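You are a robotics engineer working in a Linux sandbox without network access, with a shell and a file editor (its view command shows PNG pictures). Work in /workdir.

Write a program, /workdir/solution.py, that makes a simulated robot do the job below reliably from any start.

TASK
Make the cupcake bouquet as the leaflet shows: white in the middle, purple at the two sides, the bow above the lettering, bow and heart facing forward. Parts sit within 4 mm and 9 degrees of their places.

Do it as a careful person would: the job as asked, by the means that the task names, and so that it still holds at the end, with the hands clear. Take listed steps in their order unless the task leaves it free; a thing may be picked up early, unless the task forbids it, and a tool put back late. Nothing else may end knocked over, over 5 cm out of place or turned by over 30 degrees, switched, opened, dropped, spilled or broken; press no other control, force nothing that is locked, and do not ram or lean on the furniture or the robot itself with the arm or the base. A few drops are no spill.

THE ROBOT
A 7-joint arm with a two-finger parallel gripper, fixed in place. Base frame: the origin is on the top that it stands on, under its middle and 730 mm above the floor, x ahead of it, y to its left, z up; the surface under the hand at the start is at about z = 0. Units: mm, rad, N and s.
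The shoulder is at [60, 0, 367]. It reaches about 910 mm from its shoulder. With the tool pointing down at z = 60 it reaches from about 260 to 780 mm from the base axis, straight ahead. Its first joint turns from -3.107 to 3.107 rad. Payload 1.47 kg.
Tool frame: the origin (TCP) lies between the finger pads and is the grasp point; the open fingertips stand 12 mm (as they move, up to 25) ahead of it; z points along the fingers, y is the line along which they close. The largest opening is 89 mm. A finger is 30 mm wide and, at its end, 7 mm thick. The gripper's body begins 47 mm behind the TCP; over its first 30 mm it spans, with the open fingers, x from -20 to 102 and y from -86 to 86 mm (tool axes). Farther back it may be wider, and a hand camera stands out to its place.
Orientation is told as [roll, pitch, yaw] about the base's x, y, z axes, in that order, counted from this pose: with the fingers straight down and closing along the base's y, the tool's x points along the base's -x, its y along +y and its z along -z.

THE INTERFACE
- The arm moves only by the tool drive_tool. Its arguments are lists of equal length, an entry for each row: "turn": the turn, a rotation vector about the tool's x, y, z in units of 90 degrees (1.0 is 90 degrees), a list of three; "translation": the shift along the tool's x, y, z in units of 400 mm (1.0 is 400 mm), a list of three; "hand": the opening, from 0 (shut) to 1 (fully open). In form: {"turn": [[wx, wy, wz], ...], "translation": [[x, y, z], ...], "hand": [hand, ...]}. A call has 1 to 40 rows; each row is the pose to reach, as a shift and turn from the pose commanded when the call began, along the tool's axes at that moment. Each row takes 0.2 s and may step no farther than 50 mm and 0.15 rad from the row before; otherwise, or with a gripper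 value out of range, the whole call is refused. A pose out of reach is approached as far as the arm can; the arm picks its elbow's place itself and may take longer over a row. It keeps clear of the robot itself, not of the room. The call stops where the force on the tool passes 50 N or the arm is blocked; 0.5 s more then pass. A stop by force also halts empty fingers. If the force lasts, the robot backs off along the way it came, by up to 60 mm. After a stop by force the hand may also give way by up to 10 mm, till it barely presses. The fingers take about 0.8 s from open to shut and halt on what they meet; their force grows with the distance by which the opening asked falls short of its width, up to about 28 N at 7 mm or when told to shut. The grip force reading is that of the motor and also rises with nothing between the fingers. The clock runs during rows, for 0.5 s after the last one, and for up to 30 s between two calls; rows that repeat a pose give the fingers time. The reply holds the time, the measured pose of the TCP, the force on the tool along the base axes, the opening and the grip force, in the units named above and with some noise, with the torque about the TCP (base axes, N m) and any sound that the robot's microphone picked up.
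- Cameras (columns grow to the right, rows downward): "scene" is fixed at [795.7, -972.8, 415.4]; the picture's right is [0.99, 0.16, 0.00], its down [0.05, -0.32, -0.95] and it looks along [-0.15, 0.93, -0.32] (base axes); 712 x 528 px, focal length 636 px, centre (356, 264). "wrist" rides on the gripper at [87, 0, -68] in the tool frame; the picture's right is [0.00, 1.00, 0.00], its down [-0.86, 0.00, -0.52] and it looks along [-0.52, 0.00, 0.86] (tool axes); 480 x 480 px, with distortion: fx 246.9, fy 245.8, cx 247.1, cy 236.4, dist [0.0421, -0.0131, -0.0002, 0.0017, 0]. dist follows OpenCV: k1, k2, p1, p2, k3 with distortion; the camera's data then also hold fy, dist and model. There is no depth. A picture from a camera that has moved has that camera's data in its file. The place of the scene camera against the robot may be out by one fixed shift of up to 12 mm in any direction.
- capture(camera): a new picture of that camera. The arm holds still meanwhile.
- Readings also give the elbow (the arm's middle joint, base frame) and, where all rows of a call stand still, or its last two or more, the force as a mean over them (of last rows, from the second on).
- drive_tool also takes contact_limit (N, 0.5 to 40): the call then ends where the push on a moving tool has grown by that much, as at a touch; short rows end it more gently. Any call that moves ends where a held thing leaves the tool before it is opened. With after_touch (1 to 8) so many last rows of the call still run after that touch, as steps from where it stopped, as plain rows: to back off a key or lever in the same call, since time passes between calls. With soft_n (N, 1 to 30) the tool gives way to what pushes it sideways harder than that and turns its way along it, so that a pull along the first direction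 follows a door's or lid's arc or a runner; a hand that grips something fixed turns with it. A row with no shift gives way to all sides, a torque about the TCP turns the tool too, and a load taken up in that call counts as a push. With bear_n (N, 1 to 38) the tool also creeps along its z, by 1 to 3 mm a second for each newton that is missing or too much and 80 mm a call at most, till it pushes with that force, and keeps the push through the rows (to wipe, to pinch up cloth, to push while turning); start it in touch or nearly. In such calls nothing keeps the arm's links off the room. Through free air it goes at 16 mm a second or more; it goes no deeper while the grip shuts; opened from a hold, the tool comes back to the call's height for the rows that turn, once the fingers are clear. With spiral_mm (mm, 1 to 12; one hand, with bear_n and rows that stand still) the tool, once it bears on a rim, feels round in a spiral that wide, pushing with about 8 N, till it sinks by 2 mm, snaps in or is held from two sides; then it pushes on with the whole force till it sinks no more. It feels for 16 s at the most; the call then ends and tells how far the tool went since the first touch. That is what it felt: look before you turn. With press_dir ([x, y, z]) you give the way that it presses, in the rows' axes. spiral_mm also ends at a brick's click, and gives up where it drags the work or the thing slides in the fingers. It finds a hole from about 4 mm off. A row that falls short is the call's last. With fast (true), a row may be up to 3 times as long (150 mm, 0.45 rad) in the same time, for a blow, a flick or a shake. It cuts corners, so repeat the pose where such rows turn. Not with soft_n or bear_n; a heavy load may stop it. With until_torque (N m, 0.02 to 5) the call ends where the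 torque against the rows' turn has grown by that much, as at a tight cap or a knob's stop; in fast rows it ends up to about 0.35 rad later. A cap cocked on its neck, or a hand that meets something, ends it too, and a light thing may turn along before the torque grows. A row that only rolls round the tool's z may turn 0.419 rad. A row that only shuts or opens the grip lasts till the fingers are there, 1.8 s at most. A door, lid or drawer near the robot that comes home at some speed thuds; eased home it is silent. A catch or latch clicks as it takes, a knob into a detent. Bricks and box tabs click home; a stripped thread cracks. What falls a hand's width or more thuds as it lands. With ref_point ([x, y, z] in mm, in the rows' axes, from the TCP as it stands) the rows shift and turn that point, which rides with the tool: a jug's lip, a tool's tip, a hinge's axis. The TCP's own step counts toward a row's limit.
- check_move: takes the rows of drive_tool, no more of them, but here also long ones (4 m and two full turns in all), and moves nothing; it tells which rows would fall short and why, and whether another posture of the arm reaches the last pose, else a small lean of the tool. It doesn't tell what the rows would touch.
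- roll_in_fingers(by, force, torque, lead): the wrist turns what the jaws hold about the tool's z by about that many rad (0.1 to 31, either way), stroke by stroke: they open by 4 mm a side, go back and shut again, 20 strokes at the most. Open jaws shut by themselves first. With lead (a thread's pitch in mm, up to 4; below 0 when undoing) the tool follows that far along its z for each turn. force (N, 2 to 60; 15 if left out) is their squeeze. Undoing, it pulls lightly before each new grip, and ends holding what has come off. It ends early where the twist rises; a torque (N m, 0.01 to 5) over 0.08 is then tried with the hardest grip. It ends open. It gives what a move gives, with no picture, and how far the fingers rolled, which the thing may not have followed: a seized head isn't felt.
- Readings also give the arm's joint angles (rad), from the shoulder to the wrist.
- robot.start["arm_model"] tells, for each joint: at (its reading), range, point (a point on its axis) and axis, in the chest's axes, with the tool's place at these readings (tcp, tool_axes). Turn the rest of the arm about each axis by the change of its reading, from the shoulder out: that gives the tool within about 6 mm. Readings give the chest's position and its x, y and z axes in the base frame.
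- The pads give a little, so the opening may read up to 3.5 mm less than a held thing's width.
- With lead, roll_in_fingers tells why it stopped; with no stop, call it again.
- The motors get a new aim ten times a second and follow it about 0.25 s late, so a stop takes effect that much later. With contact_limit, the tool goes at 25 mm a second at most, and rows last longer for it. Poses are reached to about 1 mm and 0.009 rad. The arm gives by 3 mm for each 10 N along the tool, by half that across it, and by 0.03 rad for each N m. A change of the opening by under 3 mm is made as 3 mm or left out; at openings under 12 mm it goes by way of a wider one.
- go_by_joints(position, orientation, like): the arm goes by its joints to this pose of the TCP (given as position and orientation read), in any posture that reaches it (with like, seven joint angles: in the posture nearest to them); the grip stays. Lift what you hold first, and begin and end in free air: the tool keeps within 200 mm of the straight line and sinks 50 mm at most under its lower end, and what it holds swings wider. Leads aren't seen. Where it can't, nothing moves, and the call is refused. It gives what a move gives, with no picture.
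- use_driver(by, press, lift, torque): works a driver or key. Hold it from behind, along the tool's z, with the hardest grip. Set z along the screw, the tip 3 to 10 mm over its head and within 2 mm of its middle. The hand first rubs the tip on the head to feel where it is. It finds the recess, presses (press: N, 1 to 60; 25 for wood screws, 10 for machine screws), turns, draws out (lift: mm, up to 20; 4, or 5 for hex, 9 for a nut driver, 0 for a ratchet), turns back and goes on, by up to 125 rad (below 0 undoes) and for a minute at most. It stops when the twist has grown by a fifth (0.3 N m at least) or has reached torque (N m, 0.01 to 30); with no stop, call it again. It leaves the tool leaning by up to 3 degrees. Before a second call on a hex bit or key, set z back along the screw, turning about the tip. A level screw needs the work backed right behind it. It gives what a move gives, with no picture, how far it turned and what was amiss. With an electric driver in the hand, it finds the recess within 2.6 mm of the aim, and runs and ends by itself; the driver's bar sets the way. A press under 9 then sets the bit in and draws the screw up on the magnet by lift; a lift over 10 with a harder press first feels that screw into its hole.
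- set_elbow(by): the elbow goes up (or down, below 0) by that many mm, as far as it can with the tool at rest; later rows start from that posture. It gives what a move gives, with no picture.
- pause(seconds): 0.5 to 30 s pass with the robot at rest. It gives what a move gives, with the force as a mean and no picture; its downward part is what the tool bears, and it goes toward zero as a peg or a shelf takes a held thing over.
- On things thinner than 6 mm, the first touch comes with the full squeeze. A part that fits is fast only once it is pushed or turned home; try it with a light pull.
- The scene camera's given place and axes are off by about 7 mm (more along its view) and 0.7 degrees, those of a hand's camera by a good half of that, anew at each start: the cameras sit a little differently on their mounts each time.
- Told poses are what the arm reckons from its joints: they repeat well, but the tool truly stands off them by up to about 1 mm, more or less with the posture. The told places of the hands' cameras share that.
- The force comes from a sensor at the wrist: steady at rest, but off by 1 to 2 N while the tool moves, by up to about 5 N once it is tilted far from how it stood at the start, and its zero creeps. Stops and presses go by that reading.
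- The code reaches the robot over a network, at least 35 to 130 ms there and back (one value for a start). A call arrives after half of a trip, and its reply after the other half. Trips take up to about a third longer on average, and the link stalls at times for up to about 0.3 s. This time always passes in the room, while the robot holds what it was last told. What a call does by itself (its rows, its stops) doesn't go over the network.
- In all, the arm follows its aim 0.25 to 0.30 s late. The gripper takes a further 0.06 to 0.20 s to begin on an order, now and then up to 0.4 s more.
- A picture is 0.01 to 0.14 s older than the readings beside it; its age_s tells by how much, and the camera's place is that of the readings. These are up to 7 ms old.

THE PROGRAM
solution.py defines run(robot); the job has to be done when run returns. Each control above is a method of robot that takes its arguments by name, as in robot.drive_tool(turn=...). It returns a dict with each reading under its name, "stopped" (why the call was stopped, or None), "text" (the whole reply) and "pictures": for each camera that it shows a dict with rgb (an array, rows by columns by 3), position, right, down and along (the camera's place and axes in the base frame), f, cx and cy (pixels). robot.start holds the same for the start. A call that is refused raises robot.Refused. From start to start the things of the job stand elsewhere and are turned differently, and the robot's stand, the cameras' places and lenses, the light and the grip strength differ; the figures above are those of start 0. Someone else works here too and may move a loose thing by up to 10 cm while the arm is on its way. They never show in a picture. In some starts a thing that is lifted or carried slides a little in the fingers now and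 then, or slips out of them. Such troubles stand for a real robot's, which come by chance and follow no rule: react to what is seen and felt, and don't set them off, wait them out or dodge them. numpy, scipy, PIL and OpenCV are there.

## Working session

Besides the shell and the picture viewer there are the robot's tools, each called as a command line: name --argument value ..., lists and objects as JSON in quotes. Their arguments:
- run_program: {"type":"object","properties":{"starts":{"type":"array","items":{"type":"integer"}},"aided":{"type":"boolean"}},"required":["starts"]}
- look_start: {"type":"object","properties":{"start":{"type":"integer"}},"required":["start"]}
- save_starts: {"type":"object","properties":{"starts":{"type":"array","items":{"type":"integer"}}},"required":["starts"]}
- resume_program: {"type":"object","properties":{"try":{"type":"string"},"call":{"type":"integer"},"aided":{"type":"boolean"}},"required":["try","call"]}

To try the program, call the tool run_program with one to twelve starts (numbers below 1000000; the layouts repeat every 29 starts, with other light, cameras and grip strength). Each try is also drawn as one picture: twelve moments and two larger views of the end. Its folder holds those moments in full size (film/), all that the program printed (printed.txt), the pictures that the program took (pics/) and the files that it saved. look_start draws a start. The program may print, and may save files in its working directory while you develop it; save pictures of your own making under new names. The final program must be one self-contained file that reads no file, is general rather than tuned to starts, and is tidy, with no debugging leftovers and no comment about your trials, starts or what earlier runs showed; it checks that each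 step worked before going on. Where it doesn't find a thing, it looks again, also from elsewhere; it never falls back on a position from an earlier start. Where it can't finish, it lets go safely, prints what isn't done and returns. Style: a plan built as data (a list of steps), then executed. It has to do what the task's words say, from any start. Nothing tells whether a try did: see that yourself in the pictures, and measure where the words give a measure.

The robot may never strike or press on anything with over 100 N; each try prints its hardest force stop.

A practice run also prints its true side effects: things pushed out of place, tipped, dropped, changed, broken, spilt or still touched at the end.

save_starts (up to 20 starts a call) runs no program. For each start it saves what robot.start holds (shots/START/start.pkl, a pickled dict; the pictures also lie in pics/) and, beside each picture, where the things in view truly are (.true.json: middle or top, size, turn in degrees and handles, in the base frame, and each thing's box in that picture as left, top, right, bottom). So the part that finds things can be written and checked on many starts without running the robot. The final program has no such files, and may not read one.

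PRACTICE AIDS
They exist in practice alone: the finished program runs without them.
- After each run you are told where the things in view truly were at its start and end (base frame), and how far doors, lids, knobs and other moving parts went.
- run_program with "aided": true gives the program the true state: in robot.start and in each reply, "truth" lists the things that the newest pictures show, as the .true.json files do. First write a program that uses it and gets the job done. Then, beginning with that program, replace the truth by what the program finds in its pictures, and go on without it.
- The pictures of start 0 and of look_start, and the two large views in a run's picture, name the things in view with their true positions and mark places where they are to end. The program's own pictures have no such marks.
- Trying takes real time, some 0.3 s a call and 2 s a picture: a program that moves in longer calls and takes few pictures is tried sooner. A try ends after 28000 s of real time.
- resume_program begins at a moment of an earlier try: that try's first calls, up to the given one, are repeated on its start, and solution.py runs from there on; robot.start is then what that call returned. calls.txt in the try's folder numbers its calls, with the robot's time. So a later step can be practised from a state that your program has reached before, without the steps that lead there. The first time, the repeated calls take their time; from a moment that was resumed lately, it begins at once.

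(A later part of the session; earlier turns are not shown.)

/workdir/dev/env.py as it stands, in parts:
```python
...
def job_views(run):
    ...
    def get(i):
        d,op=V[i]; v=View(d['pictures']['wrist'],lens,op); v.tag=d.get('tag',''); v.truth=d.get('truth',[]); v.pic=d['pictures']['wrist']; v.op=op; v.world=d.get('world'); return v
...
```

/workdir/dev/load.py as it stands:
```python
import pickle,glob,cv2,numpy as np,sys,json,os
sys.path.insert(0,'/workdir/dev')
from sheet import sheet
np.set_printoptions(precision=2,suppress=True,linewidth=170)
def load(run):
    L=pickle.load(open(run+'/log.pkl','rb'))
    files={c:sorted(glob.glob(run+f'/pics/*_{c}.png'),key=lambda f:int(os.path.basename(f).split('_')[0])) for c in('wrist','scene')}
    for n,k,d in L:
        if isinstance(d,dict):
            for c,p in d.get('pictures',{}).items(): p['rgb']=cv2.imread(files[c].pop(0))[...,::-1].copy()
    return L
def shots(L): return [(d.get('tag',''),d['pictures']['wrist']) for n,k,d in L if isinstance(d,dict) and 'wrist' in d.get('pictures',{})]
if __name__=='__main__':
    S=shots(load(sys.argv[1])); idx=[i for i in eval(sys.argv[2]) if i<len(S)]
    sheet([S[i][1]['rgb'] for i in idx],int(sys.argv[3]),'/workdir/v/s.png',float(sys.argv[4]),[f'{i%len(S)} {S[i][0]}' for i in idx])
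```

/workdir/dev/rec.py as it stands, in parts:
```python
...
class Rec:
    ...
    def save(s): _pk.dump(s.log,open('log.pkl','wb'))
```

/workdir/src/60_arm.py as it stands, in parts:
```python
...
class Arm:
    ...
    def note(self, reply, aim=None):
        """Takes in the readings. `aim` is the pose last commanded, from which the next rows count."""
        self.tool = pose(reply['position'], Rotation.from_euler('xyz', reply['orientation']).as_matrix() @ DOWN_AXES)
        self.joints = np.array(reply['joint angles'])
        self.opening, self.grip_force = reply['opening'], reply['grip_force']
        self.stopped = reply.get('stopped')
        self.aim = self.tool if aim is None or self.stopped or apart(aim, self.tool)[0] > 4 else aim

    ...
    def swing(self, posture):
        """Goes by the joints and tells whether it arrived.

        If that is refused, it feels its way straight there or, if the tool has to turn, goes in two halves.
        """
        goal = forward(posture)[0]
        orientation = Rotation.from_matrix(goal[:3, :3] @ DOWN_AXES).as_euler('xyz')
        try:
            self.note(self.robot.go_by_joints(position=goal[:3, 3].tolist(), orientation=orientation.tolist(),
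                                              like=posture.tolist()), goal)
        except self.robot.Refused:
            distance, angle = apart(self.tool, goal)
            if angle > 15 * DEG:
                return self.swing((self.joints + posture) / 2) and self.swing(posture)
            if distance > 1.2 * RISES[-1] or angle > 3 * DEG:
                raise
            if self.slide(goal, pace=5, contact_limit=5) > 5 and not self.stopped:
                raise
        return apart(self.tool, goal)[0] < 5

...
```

```bash
cd /workdir; tail -n 32 runs/058_start153/dev.txt | cut -c1-420; ls runs/058_start153 runs/058_start150; cat dev/env.py
```

```text
     [<pot [400.3 107.1  80.7] t0.3> <rack [367.5 442.2   7.7] t0.1> <leaflet [ 687.  -219.7  130. ] t0.0>] <stem cup [249.7 181.4  27.7] t1.8> <purple cupcake [258.  -36.1  31.7] t3.8> <purple cupcake [ 510.5 -223.5   27.3] t2.5> <pink cupcake [184.7 -35.6  31.3] t2.1> <pink cupcake [ 181.  -176.4   31.6] t3.6> <pink cupcake [439.1 -84.4  27.7] t1.3> <pink cupcake [ 180.9 -245.6   31.1] t0.7> <heart [387.4 589.6 128
c199 p69 update [[V V V V V V V V] None] -> None (9.3s)
     [<pot [400.3 107.1  80.7] t0.3> <rack [367.5 442.2   7.7] t0.1> <leaflet [ 685.3 -219.8  130. ] t0.0>] <stem cup [249.7 181.4  27.7] t1.8> <purple cupcake [258.  -36.1  31.7] t3.8> <purple cupcake [ 510.5 -223.5   27.3] t2.5> <pink cupcake [184.7 -35.6  31.3] t2.1> <pink cupcake [ 181.  -176.4   31.6] t3.6> <pink cupcake [439.1 -84.4  27.7] t1.3> <pink cupcake [ 180.9 -245.6   31.1] t0.7> <heart [387.4 589.6 128
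c199 p69 find_missing [[471.68 175.3  168.74]] -> None (35.2s)
   grip cost 3.2 w 50 open 66 lean 15 [ 1.21  0.04 -0.49  2.73  0.14  0.61  0.17]
c202 p70 sight [<stem cup [249.6 181.   28.7] t0.0> [V]] -> 0.92 (0.1s)
c202 p70 approach [<stem cup [249.6 181.   28.7] t0.0> <functools._lru_cache_wrapper object at 0x7f670573d170>] -> [[3.19 [0 50 [0] 28.20 90 [[0 6]] [52 42]] T[ 3.8  2.2 44.5] 66 [ 1.21  0.04 -0.49  2.73  0.14  0.61  0.17]] [V]] (0.3s)
c205 p71 sight [<stem cup [249.5 180.6  28.5] t0.1> [V V]] -> 0.89 (0.2s)
   held 0.86 48.5 17.6 [ 0.08 -0.01  0.09] [-0.04  1.29  0.01] 
c211 p72 measure_held [] -> V (0.1s)
c211 p72 take [<stem cup [249.5 180.6  28.5] t0.1> <functools._lru_cache_wrapper object at 0x7f670573d170>] -> None (0.6s)
   held 0.79 48.5 17.4 [0.06 0.02 0.07] [-0.2   0.83  0.05] 
c214 p73 measure_held [] -> V (0.1s)
   pot 0.7 [-0.38 -0.1  -0.54 -0.   -0.04  0.1 ]
c214 p73 locate_seat [stem cup@front right [V]] -> T[454.1 128.4  82.1] (0.1s)
   held 0.77 48.5 17.4 [0.05 0.01 0.06] [-0.2   0.81  0.04] 
c216 p74 measure_held [] -> V (0.1s)
   pot 0.63 [-0.44 -0.15 -0.77 -0.   -0.09 -0.04]
c216 p74 locate_seat [stem cup@front right [V V]] -> T[454.2 128.2  81.9] (0.1s)
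   held 0.60 48.0 17.4 [ 0.03 -0.1   0.03] [-0.16  0.71  0.04] 
c219 p75 measure_held [] -> V (0.7s)
c221 p75 insert [stem cup@front right] -> True (1.2s)
   seat stem cup front right 1 score 0.79 tilt 2.0 2.0 [-0.04 -0.32 -0.15] 
c222 p76 check_seat [stem cup@front right [V]] -> None (0.0s)
c222 p76 attempt [stem cup@front right] -> None (4.0s)
c222 p76 attempt [stem cup@middle] RAISED Trouble('no stem cup can be gripped')
c222 p76 attempt [stem cup@middle] RAISED Trouble('no stem cup can be gripped')
c222 p76 attempt [stem cup@middle] RAISED Trouble('no stem cup can be gripped')
c222 p76 attempt [stem cup@middle] RAISED Trouble('no stem cup can be gripped')
c222 p76 attempt [stem cup@middle] RAISED Trouble('no stem cup can be gripped')
c222 p76 attempt [stem cup@middle] RAISED Trouble('no stem cup can be gripped')
real 742 cpu 145 calls 224 pics 77
runs/058_start150:
calls.txt
dev.txt
film
film.png
log.pkl
pics
printed.txt
solution.py

runs/058_start153:
calls.txt
dev.txt
film
film.png
log.pkl
pics
printed.txt
solution.py
import sys,glob,time,os; sys.path.insert(0,'/workdir/dev')
os.environ['OMP_NUM_THREADS']=os.environ['OPENBLAS_NUM_THREADS']='1'
from load import *
for _f in sorted(glob.glob('/workdir/src/*.py')): exec(compile(open(_f).read(),_f,'exec'))
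cv2.setNumThreads(1)
def tool_of(d): return pose(d['position'],Rotation.from_euler('xyz',d['orientation']).as_matrix()@DOWN_AXES)
def views_of(run,cal=True):
    L=load(run); d=L[0][2]; mount=inv(tool_of(d))@camera_pose(d['pictures']['wrist']); op=89; V=[]
    if cal is False: lens=lens_from_fingers([p for t,p in shots(L)[:6]],mount)
    else:
        lens=Lens(d['pictures']['wrist'],mount); lens.error=pickle.load(open('/workdir/v/cal.pkl','rb'))[run][0] if cal is True else cal
    for n,k,d in L:
        if not isinstance(d,dict): continue
        op=d.get('opening',op)
        if 'wrist' in d.get('pictures',{}):
            v=View(d['pictures']['wrist'],lens,op); v.tag=d.get('tag',''); v.truth=d.get('truth',[]); v.pic=d['pictures']['wrist']; v.op=op; V.append(v)
    return lens,V
def draw(v,things,c=None,half=100,k=3,others=[],reach=2,edges=True,gain=1.3):
    u=v.project(np.asarray(c if c is not None else things[0].middle,float)) if half<240 else np.array([240,240.])
    M=np.array([[k,0,-(u[0]-half)*k],[0,k,-(u[1]-half)*k]],float)
    im=cv2.warpAffine(v.pic['rgb']/v.lens.cast*gain+(v.free==0)[...,None]*np.array([0,0,50]),M,(int(2*half*k),)*2,flags=cv2.INTER_CUBIC); im=np.clip(im,0,255).astype(np.uint8)
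    def dots(P,col,s):
        for x,y in P@M[:,:2].T+M[:,2]:
            if 0<=x<im.shape[1]-1 and 0<=y<im.shape[0]-1: im[int(y):int(y)+s,int(x):int(x)+s]=col
    for t in things:
        e=find_edges(v,t,[o for o in list(things)+list(others) if o is not t],reach)
        if edges: dots(e.pixels[e.found],(255,255,0),2)
        dots(v.project(apply(t.pose,e.points)),(255,0,0) if t.kind.name not in('heart','bow','pink cupcake') else (0,0,255),2)
    return im
def true_things(V,name): 
    out={}
    for v in V:
        for t in v.truth:
            if name in t['name']: out[tuple(np.round(np.array(t['centre'][:2])/1).tolist())]=t
    res=[]
    for t in out.values():
        if all(norm(np.subtract(t['centre'],r['centre']))>8 for r in res): res.append(t)
    return res
RUNS=sorted(glob.glob('/workdir/runs/00[78]*'))
_LOG=open(os.devnull,'w')
KINDS={k.name:k for k in (POT,RACK,LEAFLET,CUP,HEART,BOW)+CUPCAKES}
def table_of(w):
    T=Table()
    for n,p in w['things']:
        th=Thing(KINDS[n],p.copy())
        if n in('pot','rack','leaflet'): setattr(T,n,th)
        else: T.loose.append(th)
    T.done=[PLAN[i] for i in w['done']]; return T
def job_views(run):
    L=load(run); d=L[0][2]; mount=inv(tool_of(d))@camera_pose(d['pictures']['wrist']); op=89; V={}
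    lens=Lens(d['pictures']['wrist'],mount)
    for i,(n,k,d) in enumerate(L):
        if not isinstance(d,dict): continue
        op=d.get('opening',op)
        if 'wrist' in d.get('pictures',{}):
            w=d.get('world')
            if w and w['error'] is not None: lens.error=w['error']
            V[i]=(d,op)
    def get(i):
        d,op=V[i]; v=View(d['pictures']['wrist'],lens,op); v.tag=d.get('tag',''); v.truth=d.get('truth',[]); v.pic=d['pictures']['wrist']; v.op=op; v.world=d.get('world'); return v
    get.all={i:d.get('tag','') for i,(d,op) in V.items()}; get.L=L; get.lens=lens
    return get
```

```bash
cd /workdir; grep -v "   held\|measure_held \[\] ->\|   pot \|locate_seat\|   seat\|check_seat\|   grip\| approach \| take " runs/058_start153/dev.txt | cut -c1-900 | head -70
```

```text
c27 p12 update [[V V V V V V V V]] -> None (10.8s)
     [<pot [399.7 108.3  79.5] t0.1> <rack [367.5 443.1   7.7] t0.0> <leaflet [ 687.  -219.7  130. ] t0.0>] <stem cup [307.4 572.9  37.1] t2.7> <stem cup [249.7 182.9  26. ] t8.0> <stem cup [ 96.9 361.8  26.4] t7.9> <stem cup [421.1 307.6  36.3] t1.3> <stem cup [404.4 446.4  38.3] t1.1> <stem cup [338.4 368.2  37.3] t0.8> <stem cup [412.7 377.4  37.1] t0.9> <purple cupcake [257.5 -34.7  29.9] t1.6> <purple cupcake [ 511.8 -222.7   28.3] t7.1> <pink cupcake [185.  -34.4  30.2] t2.2> <pink cupcake [ 182.5 -175.8   30.3] t3.0> <pink cupcake [438.7 -83.5  26. ] t2.0> <pink cupcake [ 182.4 -245.4   30.2] t1.3> <heart [387.  590.5 127.2] t0.7> <bow [395.3 515.2  85.8] t0.4> <white cupcake [ 184.8 -106.1   30.8] t3.6>  []
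c33 p15 inspect_pot [] -> [V V V] (0.7s)
c33 p15 find_missing [] -> None (0.0s)
c33 p15 begin [] -> None (15.2s)
c37 p16 sight [<stem cup [307.1 569.5  36.4] t0.0> [V]] -> 0.88 (0.2s)
c40 p17 sight [<stem cup [307.2 569.3  36.4] t0.1> [V V]] -> 0.89 (0.3s)
c57 p21 insert [stem cup@right] -> True (1.3s)
c58 p22 attempt [stem cup@right] -> None (4.5s)
c61 p23 sight [<stem cup [420.5 304.5  38.1] t0.1> [V]] -> 0.88 (0.1s)
c64 p24 sight [<stem cup [420.6 304.9  38.7] t0.4> [V V]] -> 0.83 (0.3s)
c79 p28 insert [stem cup@back right] -> True (0.5s)
c80 p29 attempt [stem cup@back right] -> None (3.2s)
c83 p30 sight [<stem cup [334.5 364.9  36.6] t0.2> [V]] -> 0.67 (0.1s)
c86 p31 sight [<stem cup [336.6 365.7  38. ] t0.2> [V V]] -> 0.62 (0.3s)
c103 p35 insert [stem cup@back left] -> True (1.1s)
c104 p36 attempt [stem cup@back left] -> None (3.6s)
c107 p37 sight [<stem cup [412.2 374.2  38. ] t0.1> [V]] -> 0.86 (0.1s)
c110 p38 sight [<stem cup [412.2 374.2  38.2] t0.3> [V V]] -> 0.82 (0.2s)
c126 p42 insert [stem cup@left] -> True (1.3s)
c127 p43 attempt [stem cup@left] -> None (3.2s)
c130 p44 sight [<stem cup [404.2 443.8  38.9] t0.0> [V]] -> 0.76 (0.1s)
c133 p45 sight [<stem cup [404.2 443.5  38.5] t0.1> [V V]] -> 0.79 (0.3s)
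c149 p49 insert [stem cup@front left] -> True (2.6s)
c150 p50 attempt [stem cup@front left] -> None (4.7s)
c154 p51 sight [<stem cup [ 97.7 359.   27.5] t0.2> [V]] -> 0.89 (0.1s)
c157 p52 sight [<stem cup [ 97.7 359.5  28.3] t0.5> [V V]] -> 0.85 (0.2s)
165 STOP execute/attempt/insert/hover_over/go_to_work/go/travel/<genexpr>/swing the held thing left the tool; the commanded pose is now the measured one None [0.1, -3.0, -0.6]
c166 p54 measure_held [] RAISED Lost('the stem cup is not where it was')
c166 p54 insert [stem cup@front right] RAISED Lost('the stem cup is not where it was')
c166 p54 attempt [stem cup@front right] RAISED Lost('the stem cup is not where it was')
   on pot NOTE stem cup 0.07716609261454387 [ 12.19  -3.15 147.98] [ 0.23 -0.13  0.96]
c174 p57 update [[V V V] None] -> None (25.2s)
     [<pot [400.3 107.1  80.7] t0.3> <rack [367.5 442.2   7.7] t0.1> <leaflet [ 687.  -219.7  130. ] t0.0>] <stem cup [249.7 181.4  27.7] t1.8> <purple cupcake [258.  -36.1  31.7] t3.8> <purple cupcake [ 510.5 -223.5   27.3] t2.5> <pink cupcake [184.7 -35.6  31.3] t2.1> <pink cupcake [ 181.  -176.4   31.6] t3.6> <pink cupcake [439.1 -84.4  27.7] t1.3> <pink cupcake [ 180.9 -245.6   31.1] t0.7> <heart [387.4 589.6 128.6] t0.4> <bow [395.1 515.   87.2] t0.3> <white cupcake [ 183.2 -106.5   30.8] t2.6> MISSING ['stem cup']
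c199 p69 update [[V V V V V V V V] None] -> None (9.3s)
     [<pot [400.3 107.1  80.7] t0.3> <rack [367.5 442.2   7.7] t0.1> <leaflet [ 685.3 -219.8  130. ] t0.0>] <stem cup [249.7 181.4  27.7] t1.8> <purple cupcake [258.  -36.1  31.7] t3.8> <purple cupcake [ 510.5 -223.5   27.3] t2.5> <pink cupcake [184.7 -35.6  31.3] t2.1> <pink cupcake [ 181.  -176.4   31.6] t3.6> <pink cupcake [439.1 -84.4  27.7] t1.3> <pink cupcake [ 180.9 -245.6   31.1] t0.7> <heart [387.4 589.6 128.6] t0.4> <bow [395.1 515.   87.2] t0.3> <white cupcake [ 183.2 -106.5   30.8] t2.6> <stem cup [854.8 -63.2  29.7] t1.8>  []
c199 p69 find_missing [[471.68 175.3  168.74]] -> None (35.2s)
c202 p70 sight [<stem cup [249.6 181.   28.7] t0.0> [V]] -> 0.92 (0.1s)
c205 p71 sight [<stem cup [249.5 180.6  28.5] t0.1> [V V]] -> 0.89 (0.2s)
c221 p75 insert [stem cup@front right] -> True (1.2s)
c222 p76 attempt [stem cup@front right] -> None (4.0s)
c222 p76 attempt [stem cup@middle] RAISED Trouble('no stem cup can be gripped')
c222 p76 attempt [stem cup@middle] RAISED Trouble('no stem cup can be gripped')
c222 p76 attempt [stem cup@middle] RAISED Trouble('no stem cup can be gripped')
c222 p76 attempt [stem cup@middle] RAISED Trouble('no stem cup can be gripped')
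c222 p76 attempt [stem cup@middle] RAISED Trouble('no stem cup can be gripped')
c222 p76 attempt [stem cup@middle] RAISED Trouble('no stem cup can be gripped')
real 742 cpu 145 calls 224 pics 77
```

View /workdir/runs/058_start153/film.png

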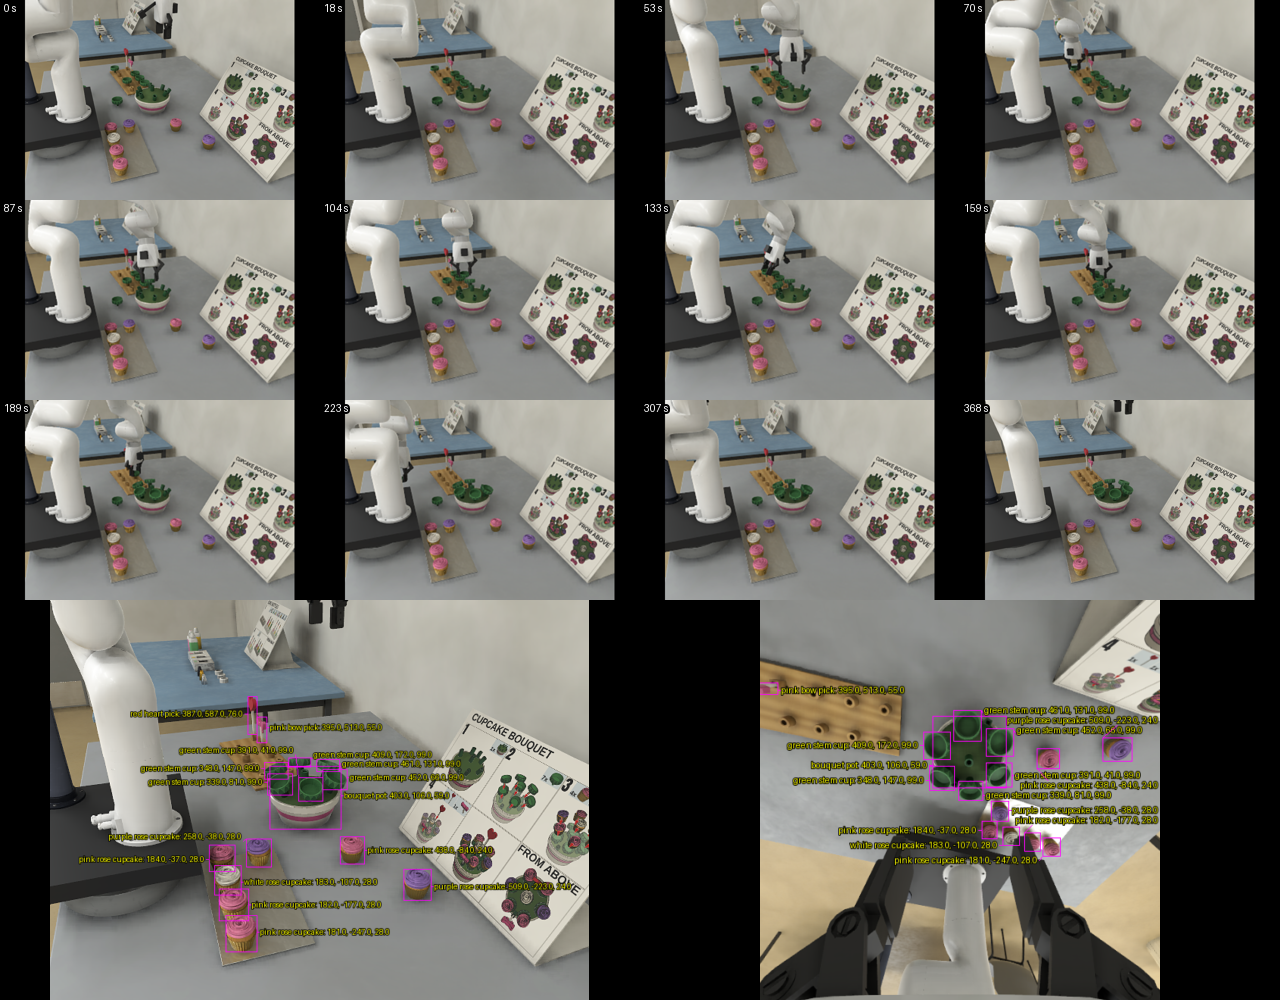

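View /workdir/runs/058_start150/film.png

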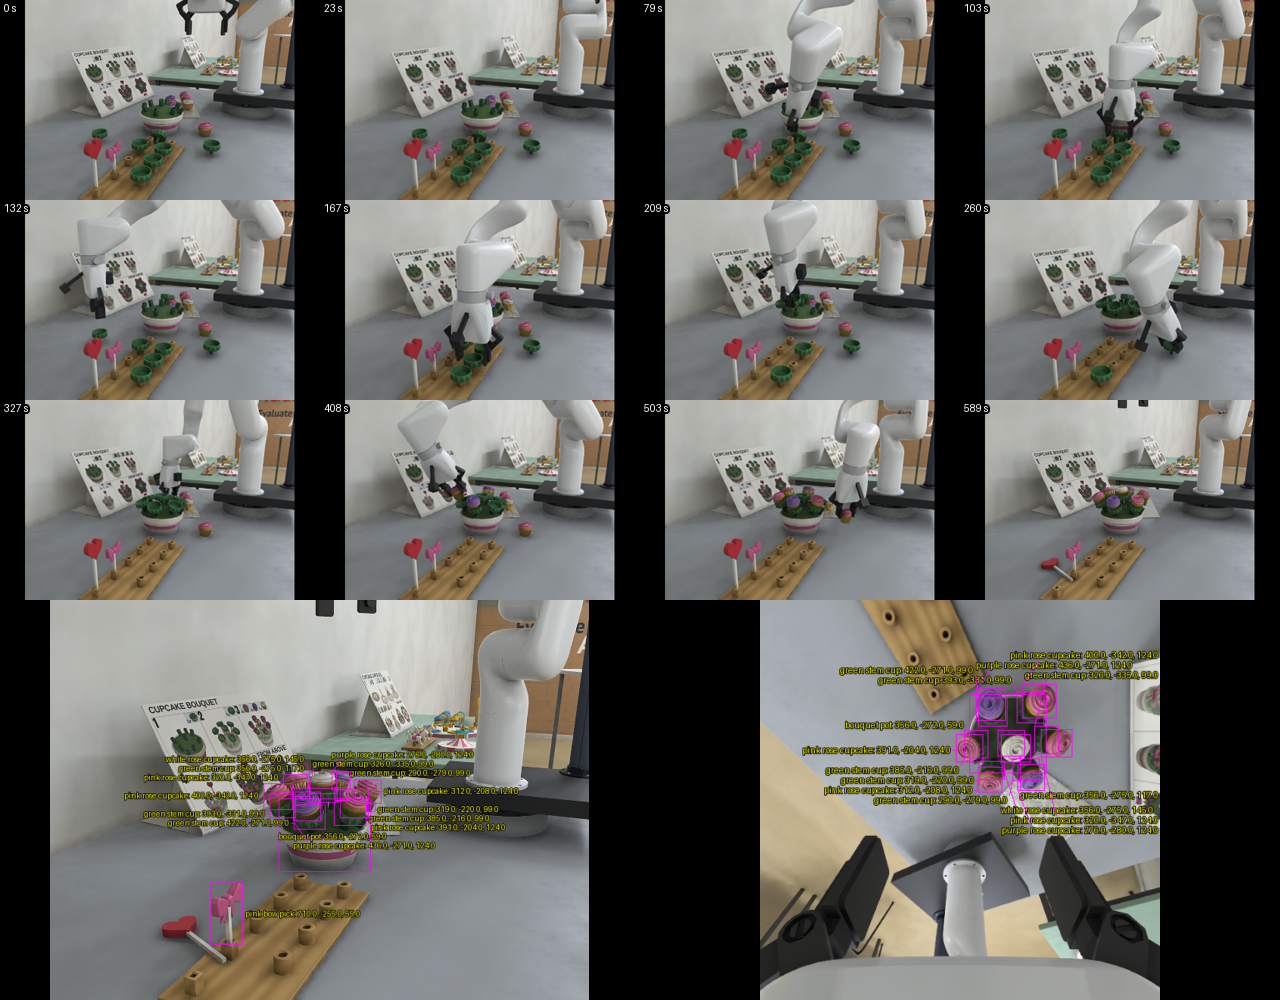

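```bash
cd /workdir; cat src/60_arm.py; cat > dev/x1.py <<'E'
exec(open('/workdir/dev/env.py').read())
G=job_views('/workdir/runs/058_start153')
for i in range(158,168):
    n,k,d=G.L[i]
    if isinstance(d,dict): print(i,n,d.get('position'),np.round(d.get('orientation',[0]),2),d.get('opening'),d.get('grip_force'),d.get('stopped'),d.get('time_s'),[l for l in d['text'].split('\n') if 'ound' in l or 'thud' in l], k if n=='go_by_joints' else '')
print(G.all.keys())
ims=[]
for i in [k for k in G.all if 160<k<200]:
    v=G(i); im=v.pic['rgb'].copy(); cv2.putText(im,str(i),(5,20),0,0.7,(255,255,0),2); ims.append(cv2.resize(im,(360,360)))
while len(ims)%5: ims.append(ims[0]*0)
from PIL import Image
Image.fromarray(np.vstack([np.hstack(ims[j:j+5]) for j in range(0,len(ims),5)])).save('v/x1.png')
E
python3 dev/x1.py
```

```text
# ---------------------------------------------------------------- moving the arm

RISES = 60, 130, 230  # heights over a pose from which the arm may come down to it
TOLLS = {25: 1, 6: 12}  # how dear a swing is that keeps so far off things


class Trouble(Exception):
    """Something went wrong in a way that another attempt may mend."""
    blame = 8  # the cost that it adds to the tool pose aimed at


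class NoWay(Trouble):
    """The arm cannot get to a posture."""
    blame = 25


class Lost(Trouble):
    """A thing is not where it was thought to be."""

    def __init__(self, kind, place):
        super().__init__(f'the {kind.name} is not where it was')
        self.kind, self.place = kind, place


def neutral(azimuth):
    """A high pose near the column, from which the whole table can be reached."""
    outward = about(2, azimuth) @ X
    return pose(SHOULDER * X + 420 * outward + 440 * Z, axes_along(-Z, outward))


def bearing(place):
    return math.atan2(place[1], place[0] - SHOULDER[0])


def swing_path(a, b):
    """Postures evenly between two postures, and the places of the TCP in them."""
    path = np.linspace(a, b, 6 + int(np.abs(b - a).max() / 0.04))
    return path, forward(path)[0][:, :3, 3]


def swing_is_clear(a, b, hand, things, room):
    """Whether the arm can swing from one posture to another, with up to this much room the farther from both."""
    path, track = swing_path(a, b)
    gaps = clearance(*robot_balls(path, hand), things)
    ends = [gaps[i] - 2 + 0.1 * np.maximum(norm(track - track[i], axis=1) - 60, 0) for i in (0, -1)]
    return bool((gaps >= np.minimum(np.minimum(*ends), room)).all())


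def legs(a, b):
    """The ends of the pieces of a swing that are each straight enough, and roll the arm little enough, for one call."""
    _, track = swing_path(a, b)
    line = np.linspace(track[0], track[-1], len(track))
    straight = norm(track - line, axis=1).max() < 160 and track[:, 2].min() > line[:, 2].min() - 35
    if straight and np.abs(b - a)[[2, 4]].max() < 0.75:
        return [b]
    return legs(a, (a + b) / 2) + legs((a + b) / 2, b)


def stopovers(posture, least_rise):
    """Postures by way of which the arm may leave or reach a posture; the last is the neutral one."""
    tool = forward(posture)[0]
    away = about(2, bearing(tool[:3, 3])) @ X * np.clip((500 - norm(tool[:2, 3])) / 400, -0.6, 0.6)
    raised = [pose(way * rise) @ tool for rise in RISES if rise >= least_rise for way in (Z, Z + away)]
    high = postures([neutral(bearing(tool[:3, 3]))])[0]
    return [q for q in (*postures(raised, near=posture), np.r_[high[:4], posture[4:]], high) if np.isfinite(q[0])]


def route(start, goal, hand, things, least_rise):
    """The shortest clear way from one posture to another as a list of postures, or None."""
    leaving, reaching = stopovers(start, least_rise), stopovers(goal, least_rise)
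    nodes = np.array([start, *leaving, (leaving[-1] + reaching[-1]) / 2, *reaching, goal])
    lengths = 0.5 + norm(nodes - nodes[:, None], axis=2) - 0.5 * np.eye(len(nodes))
    allowed = np.tile(np.r_[clearance(*robot_balls(nodes[:-1], hand), things) > 8, True], (len(nodes), 1))
    if least_rise and forward(start)[0][2, 3] < 350:
        allowed[0, len(leaving) + 1:] = False
    if least_rise and forward(goal)[0][2, 3] < 350:
        allowed[:-len(reaching) - 1, -1] = False
    queue, reached = [(0, 0, [0], 0)], set()
    while queue:
        _, cost, way, room = heapq.heappop(queue)
        last = way[-1]
        if last in reached or last and not swing_is_clear(*nodes[way[-2:]], hand, things, room):
            continue
        if last == len(nodes) - 1:
            return [end for a, b in itertools.pairwise(nodes[way]) for end in legs(a, b)]
        reached.add(last)
        for i, (room, toll) in itertools.product(np.flatnonzero(allowed[last]), TOLLS.items()):
            so_far = cost + toll * lengths[last, i]
            heapq.heappush(queue, (so_far + lengths[i, -1], so_far, way + [i], room))
    return None


class Arm:
    def __init__(self, robot):
        self.robot = robot
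        self.asked = FULL_OPENING
        self.note(robot.start)

    def note(self, reply, aim=None):
        """Takes in the readings. `aim` is the pose last commanded, from which the next rows count."""
        self.tool = pose(reply['position'], Rotation.from_euler('xyz', reply['orientation']).as_matrix() @ DOWN_AXES)
        self.joints = np.array(reply['joint angles'])
        self.opening, self.grip_force = reply['opening'], reply['grip_force']
        self.stopped = reply.get('stopped')
        self.aim = self.tool if aim is None or self.stopped or apart(aim, self.tool)[0] > 4 else aim

    def drive(self, rows, opening, **options):
        self.asked = opening
        reply = self.robot.drive_tool(turn=(rows[:, 3:] / (math.pi / 2)).tolist(),
                                      translation=(rows[:, :3] / 400).tolist(),
                                      hand=[float(opening) / FULL_OPENING] * len(rows), **options)
        self.note(reply, None if 'soft_n' in options else self.aim @ twist(rows[-1]))

    def grip(self, opening):
        self.drive(np.zeros((1, 6)), opening)

    def await_steady_grip(self):
        """Waits until the fingers, which may chatter on a soft part, have come to rest."""
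        readings = []
        for _ in range(20):
            readings.append((self.opening, self.grip_force))
            if len(readings) > 2 and (np.ptp(readings[-3:], axis=0) < (0.6, 1.5)).all():
                return
            self.note(self.robot.pause(seconds=0.6), self.aim)

    def slide(self, goal, pace=20.0, **options):
        """Goes straight towards a pose, `pace` mm a row, and tells how far from it the tool ended."""
        step = untwist(inv(self.aim) @ goal)
        count = int(np.clip(math.ceil(max(norm(step[:3]) / pace, norm(step[3:]) / 0.08)), 1, 40))
        self.drive(step * np.arange(1, count + 1)[:, None] / count, self.asked, **options)
        distance, angle = apart(self.tool, goal)
        return max(distance, 60 * angle)

    def bear(self, direction, **forces):
        """Presses in a direction for three seconds, giving way to the sides."""
        self.drive(np.zeros((15, 6)), self.asked, press_dir=(direction @ self.tool[:3, :3]).tolist(), **forces)

    def swing(self, posture):
        """Goes by the joints and tells whether it arrived.

        If that is refused, it feels its way straight there or, if the tool has to turn, goes in two halves.
        """
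        goal = forward(posture)[0]
        orientation = Rotation.from_matrix(goal[:3, :3] @ DOWN_AXES).as_euler('xyz')
        try:
            self.note(self.robot.go_by_joints(position=goal[:3, 3].tolist(), orientation=orientation.tolist(),
                                              like=posture.tolist()), goal)
        except self.robot.Refused:
            distance, angle = apart(self.tool, goal)
            if angle > 15 * DEG:
                return self.swing((self.joints + posture) / 2) and self.swing(posture)
            if distance > 1.2 * RISES[-1] or angle > 3 * DEG:
                raise
            if self.slide(goal, pace=5, contact_limit=5) > 5 and not self.stopped:
                raise
        return apart(self.tool, goal)[0] < 5

    def travel(self, goal, hand, things):
        """Takes a clear way to a posture, and tells whether the arm arrived or was stopped on the way."""
        for least_rise in (0, *RISES):
            way = route(self.joints, goal, hand, things, least_rise)
            if way:
                with contextlib.suppress(self.robot.Refused):
                    return all(self.swing(posture) for posture in way)
        raise NoWay('the arm has no clear way')
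158 drive_tool [99.4, 363.0, 43.6] [ 0.   -0.26 -2.07] 51.6 0.1 None 217.6 [] 
159 drive_tool [99.4, 363.2, 43.9] [ 0.   -0.26 -2.07] 48.5 16.5 None 219.3 [] 
160 pause [99.4, 363.2, 43.9] [ 0.   -0.26 -2.07] 48.5 16.7 None 220.4 [] 
161 pause [99.4, 363.3, 43.9] [ 0.   -0.26 -2.07] 48.5 17.0 None 221.6 [] 
162 drive_tool [99.8, 363.7, 93.8] [ 0.   -0.26 -2.07] 48.5 17.0 None 223.2 [] 
163 capture None [0] None None None None [] 
164 go_by_joints [101.7, 382.2, 153.7] [ 0.   -0.26 -2.07] 48.5 17.2 None 224.4 [] {'position': [101.47646027634144, 381.7011289178733, 153.60852717858234], 'orientation': [0.002883108746593699, -0.2624295264663179, -2.074525014613081], 'like': [1.2700648042165898, 0.19648122842781357, 0.15131107292031715, 2.3263197023692643, 0.07615223912563408, 0.8699069783395492, 0.29831460674157295]}
165 go_by_joints [476.2, 181.0, 182.8] [ 0.4  -0.27  2.03] 41.5 0.4 the held thing left the tool; the commanded pose is now the measured one 226.4 ['heard: thud'] {'position': [498.47734967770293, 141.74471431643445, 187.32786159781162], 'orientation': [0.42925032604237867, -0.26549311834513056, 1.8353666330310534], 'like': [0.1833336684296454, 0.493211693677972, 0.026948143908236702, 1.7808436158508016, 0.2108176481150883, 1.3267461829882876, 1.3589887640449438]}
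166 capture None [0] None None None None [] 
167 go_by_joints [445.7, 167.8, 439.4] [ 0.    0.   -2.73] 41.5 0.1 None 228.9 [] {'position': [445.1547097741525, 167.49880458720247, 440.00000000192256], 'orientation': [1.0078604617547171e-12, 4.757083615913871e-12, -2.731377459658063], 'like': [0.20142493612741952, -0.20284046600725344, 0.1852962961076639, 1.9288766785136153, 0.03759518765911226, 1.4122864998356324, -0.03314606741573023]}
dict_keys([0, 5, 7, 9, 11, 13, 15, 17, 19, 21, 23, 25, 27, 29, 31, 33, 37, 40, 47, 50, 52, 55, 58, 61, 64, 70, 72, 74, 77, 80, 83, 86, 93, 96, 98, 101, 104, 107, 110, 116, 119, 121, 124, 127, 130, 133, 140, 142, 144, 147, 150, 154, 157, 163, 166, 170, 172, 174, 177, 179, 181, 183, 185, 187, 189, 191, 193, 195, 197, 199, 202, 205, 211, 214, 216, 219, 222])
```

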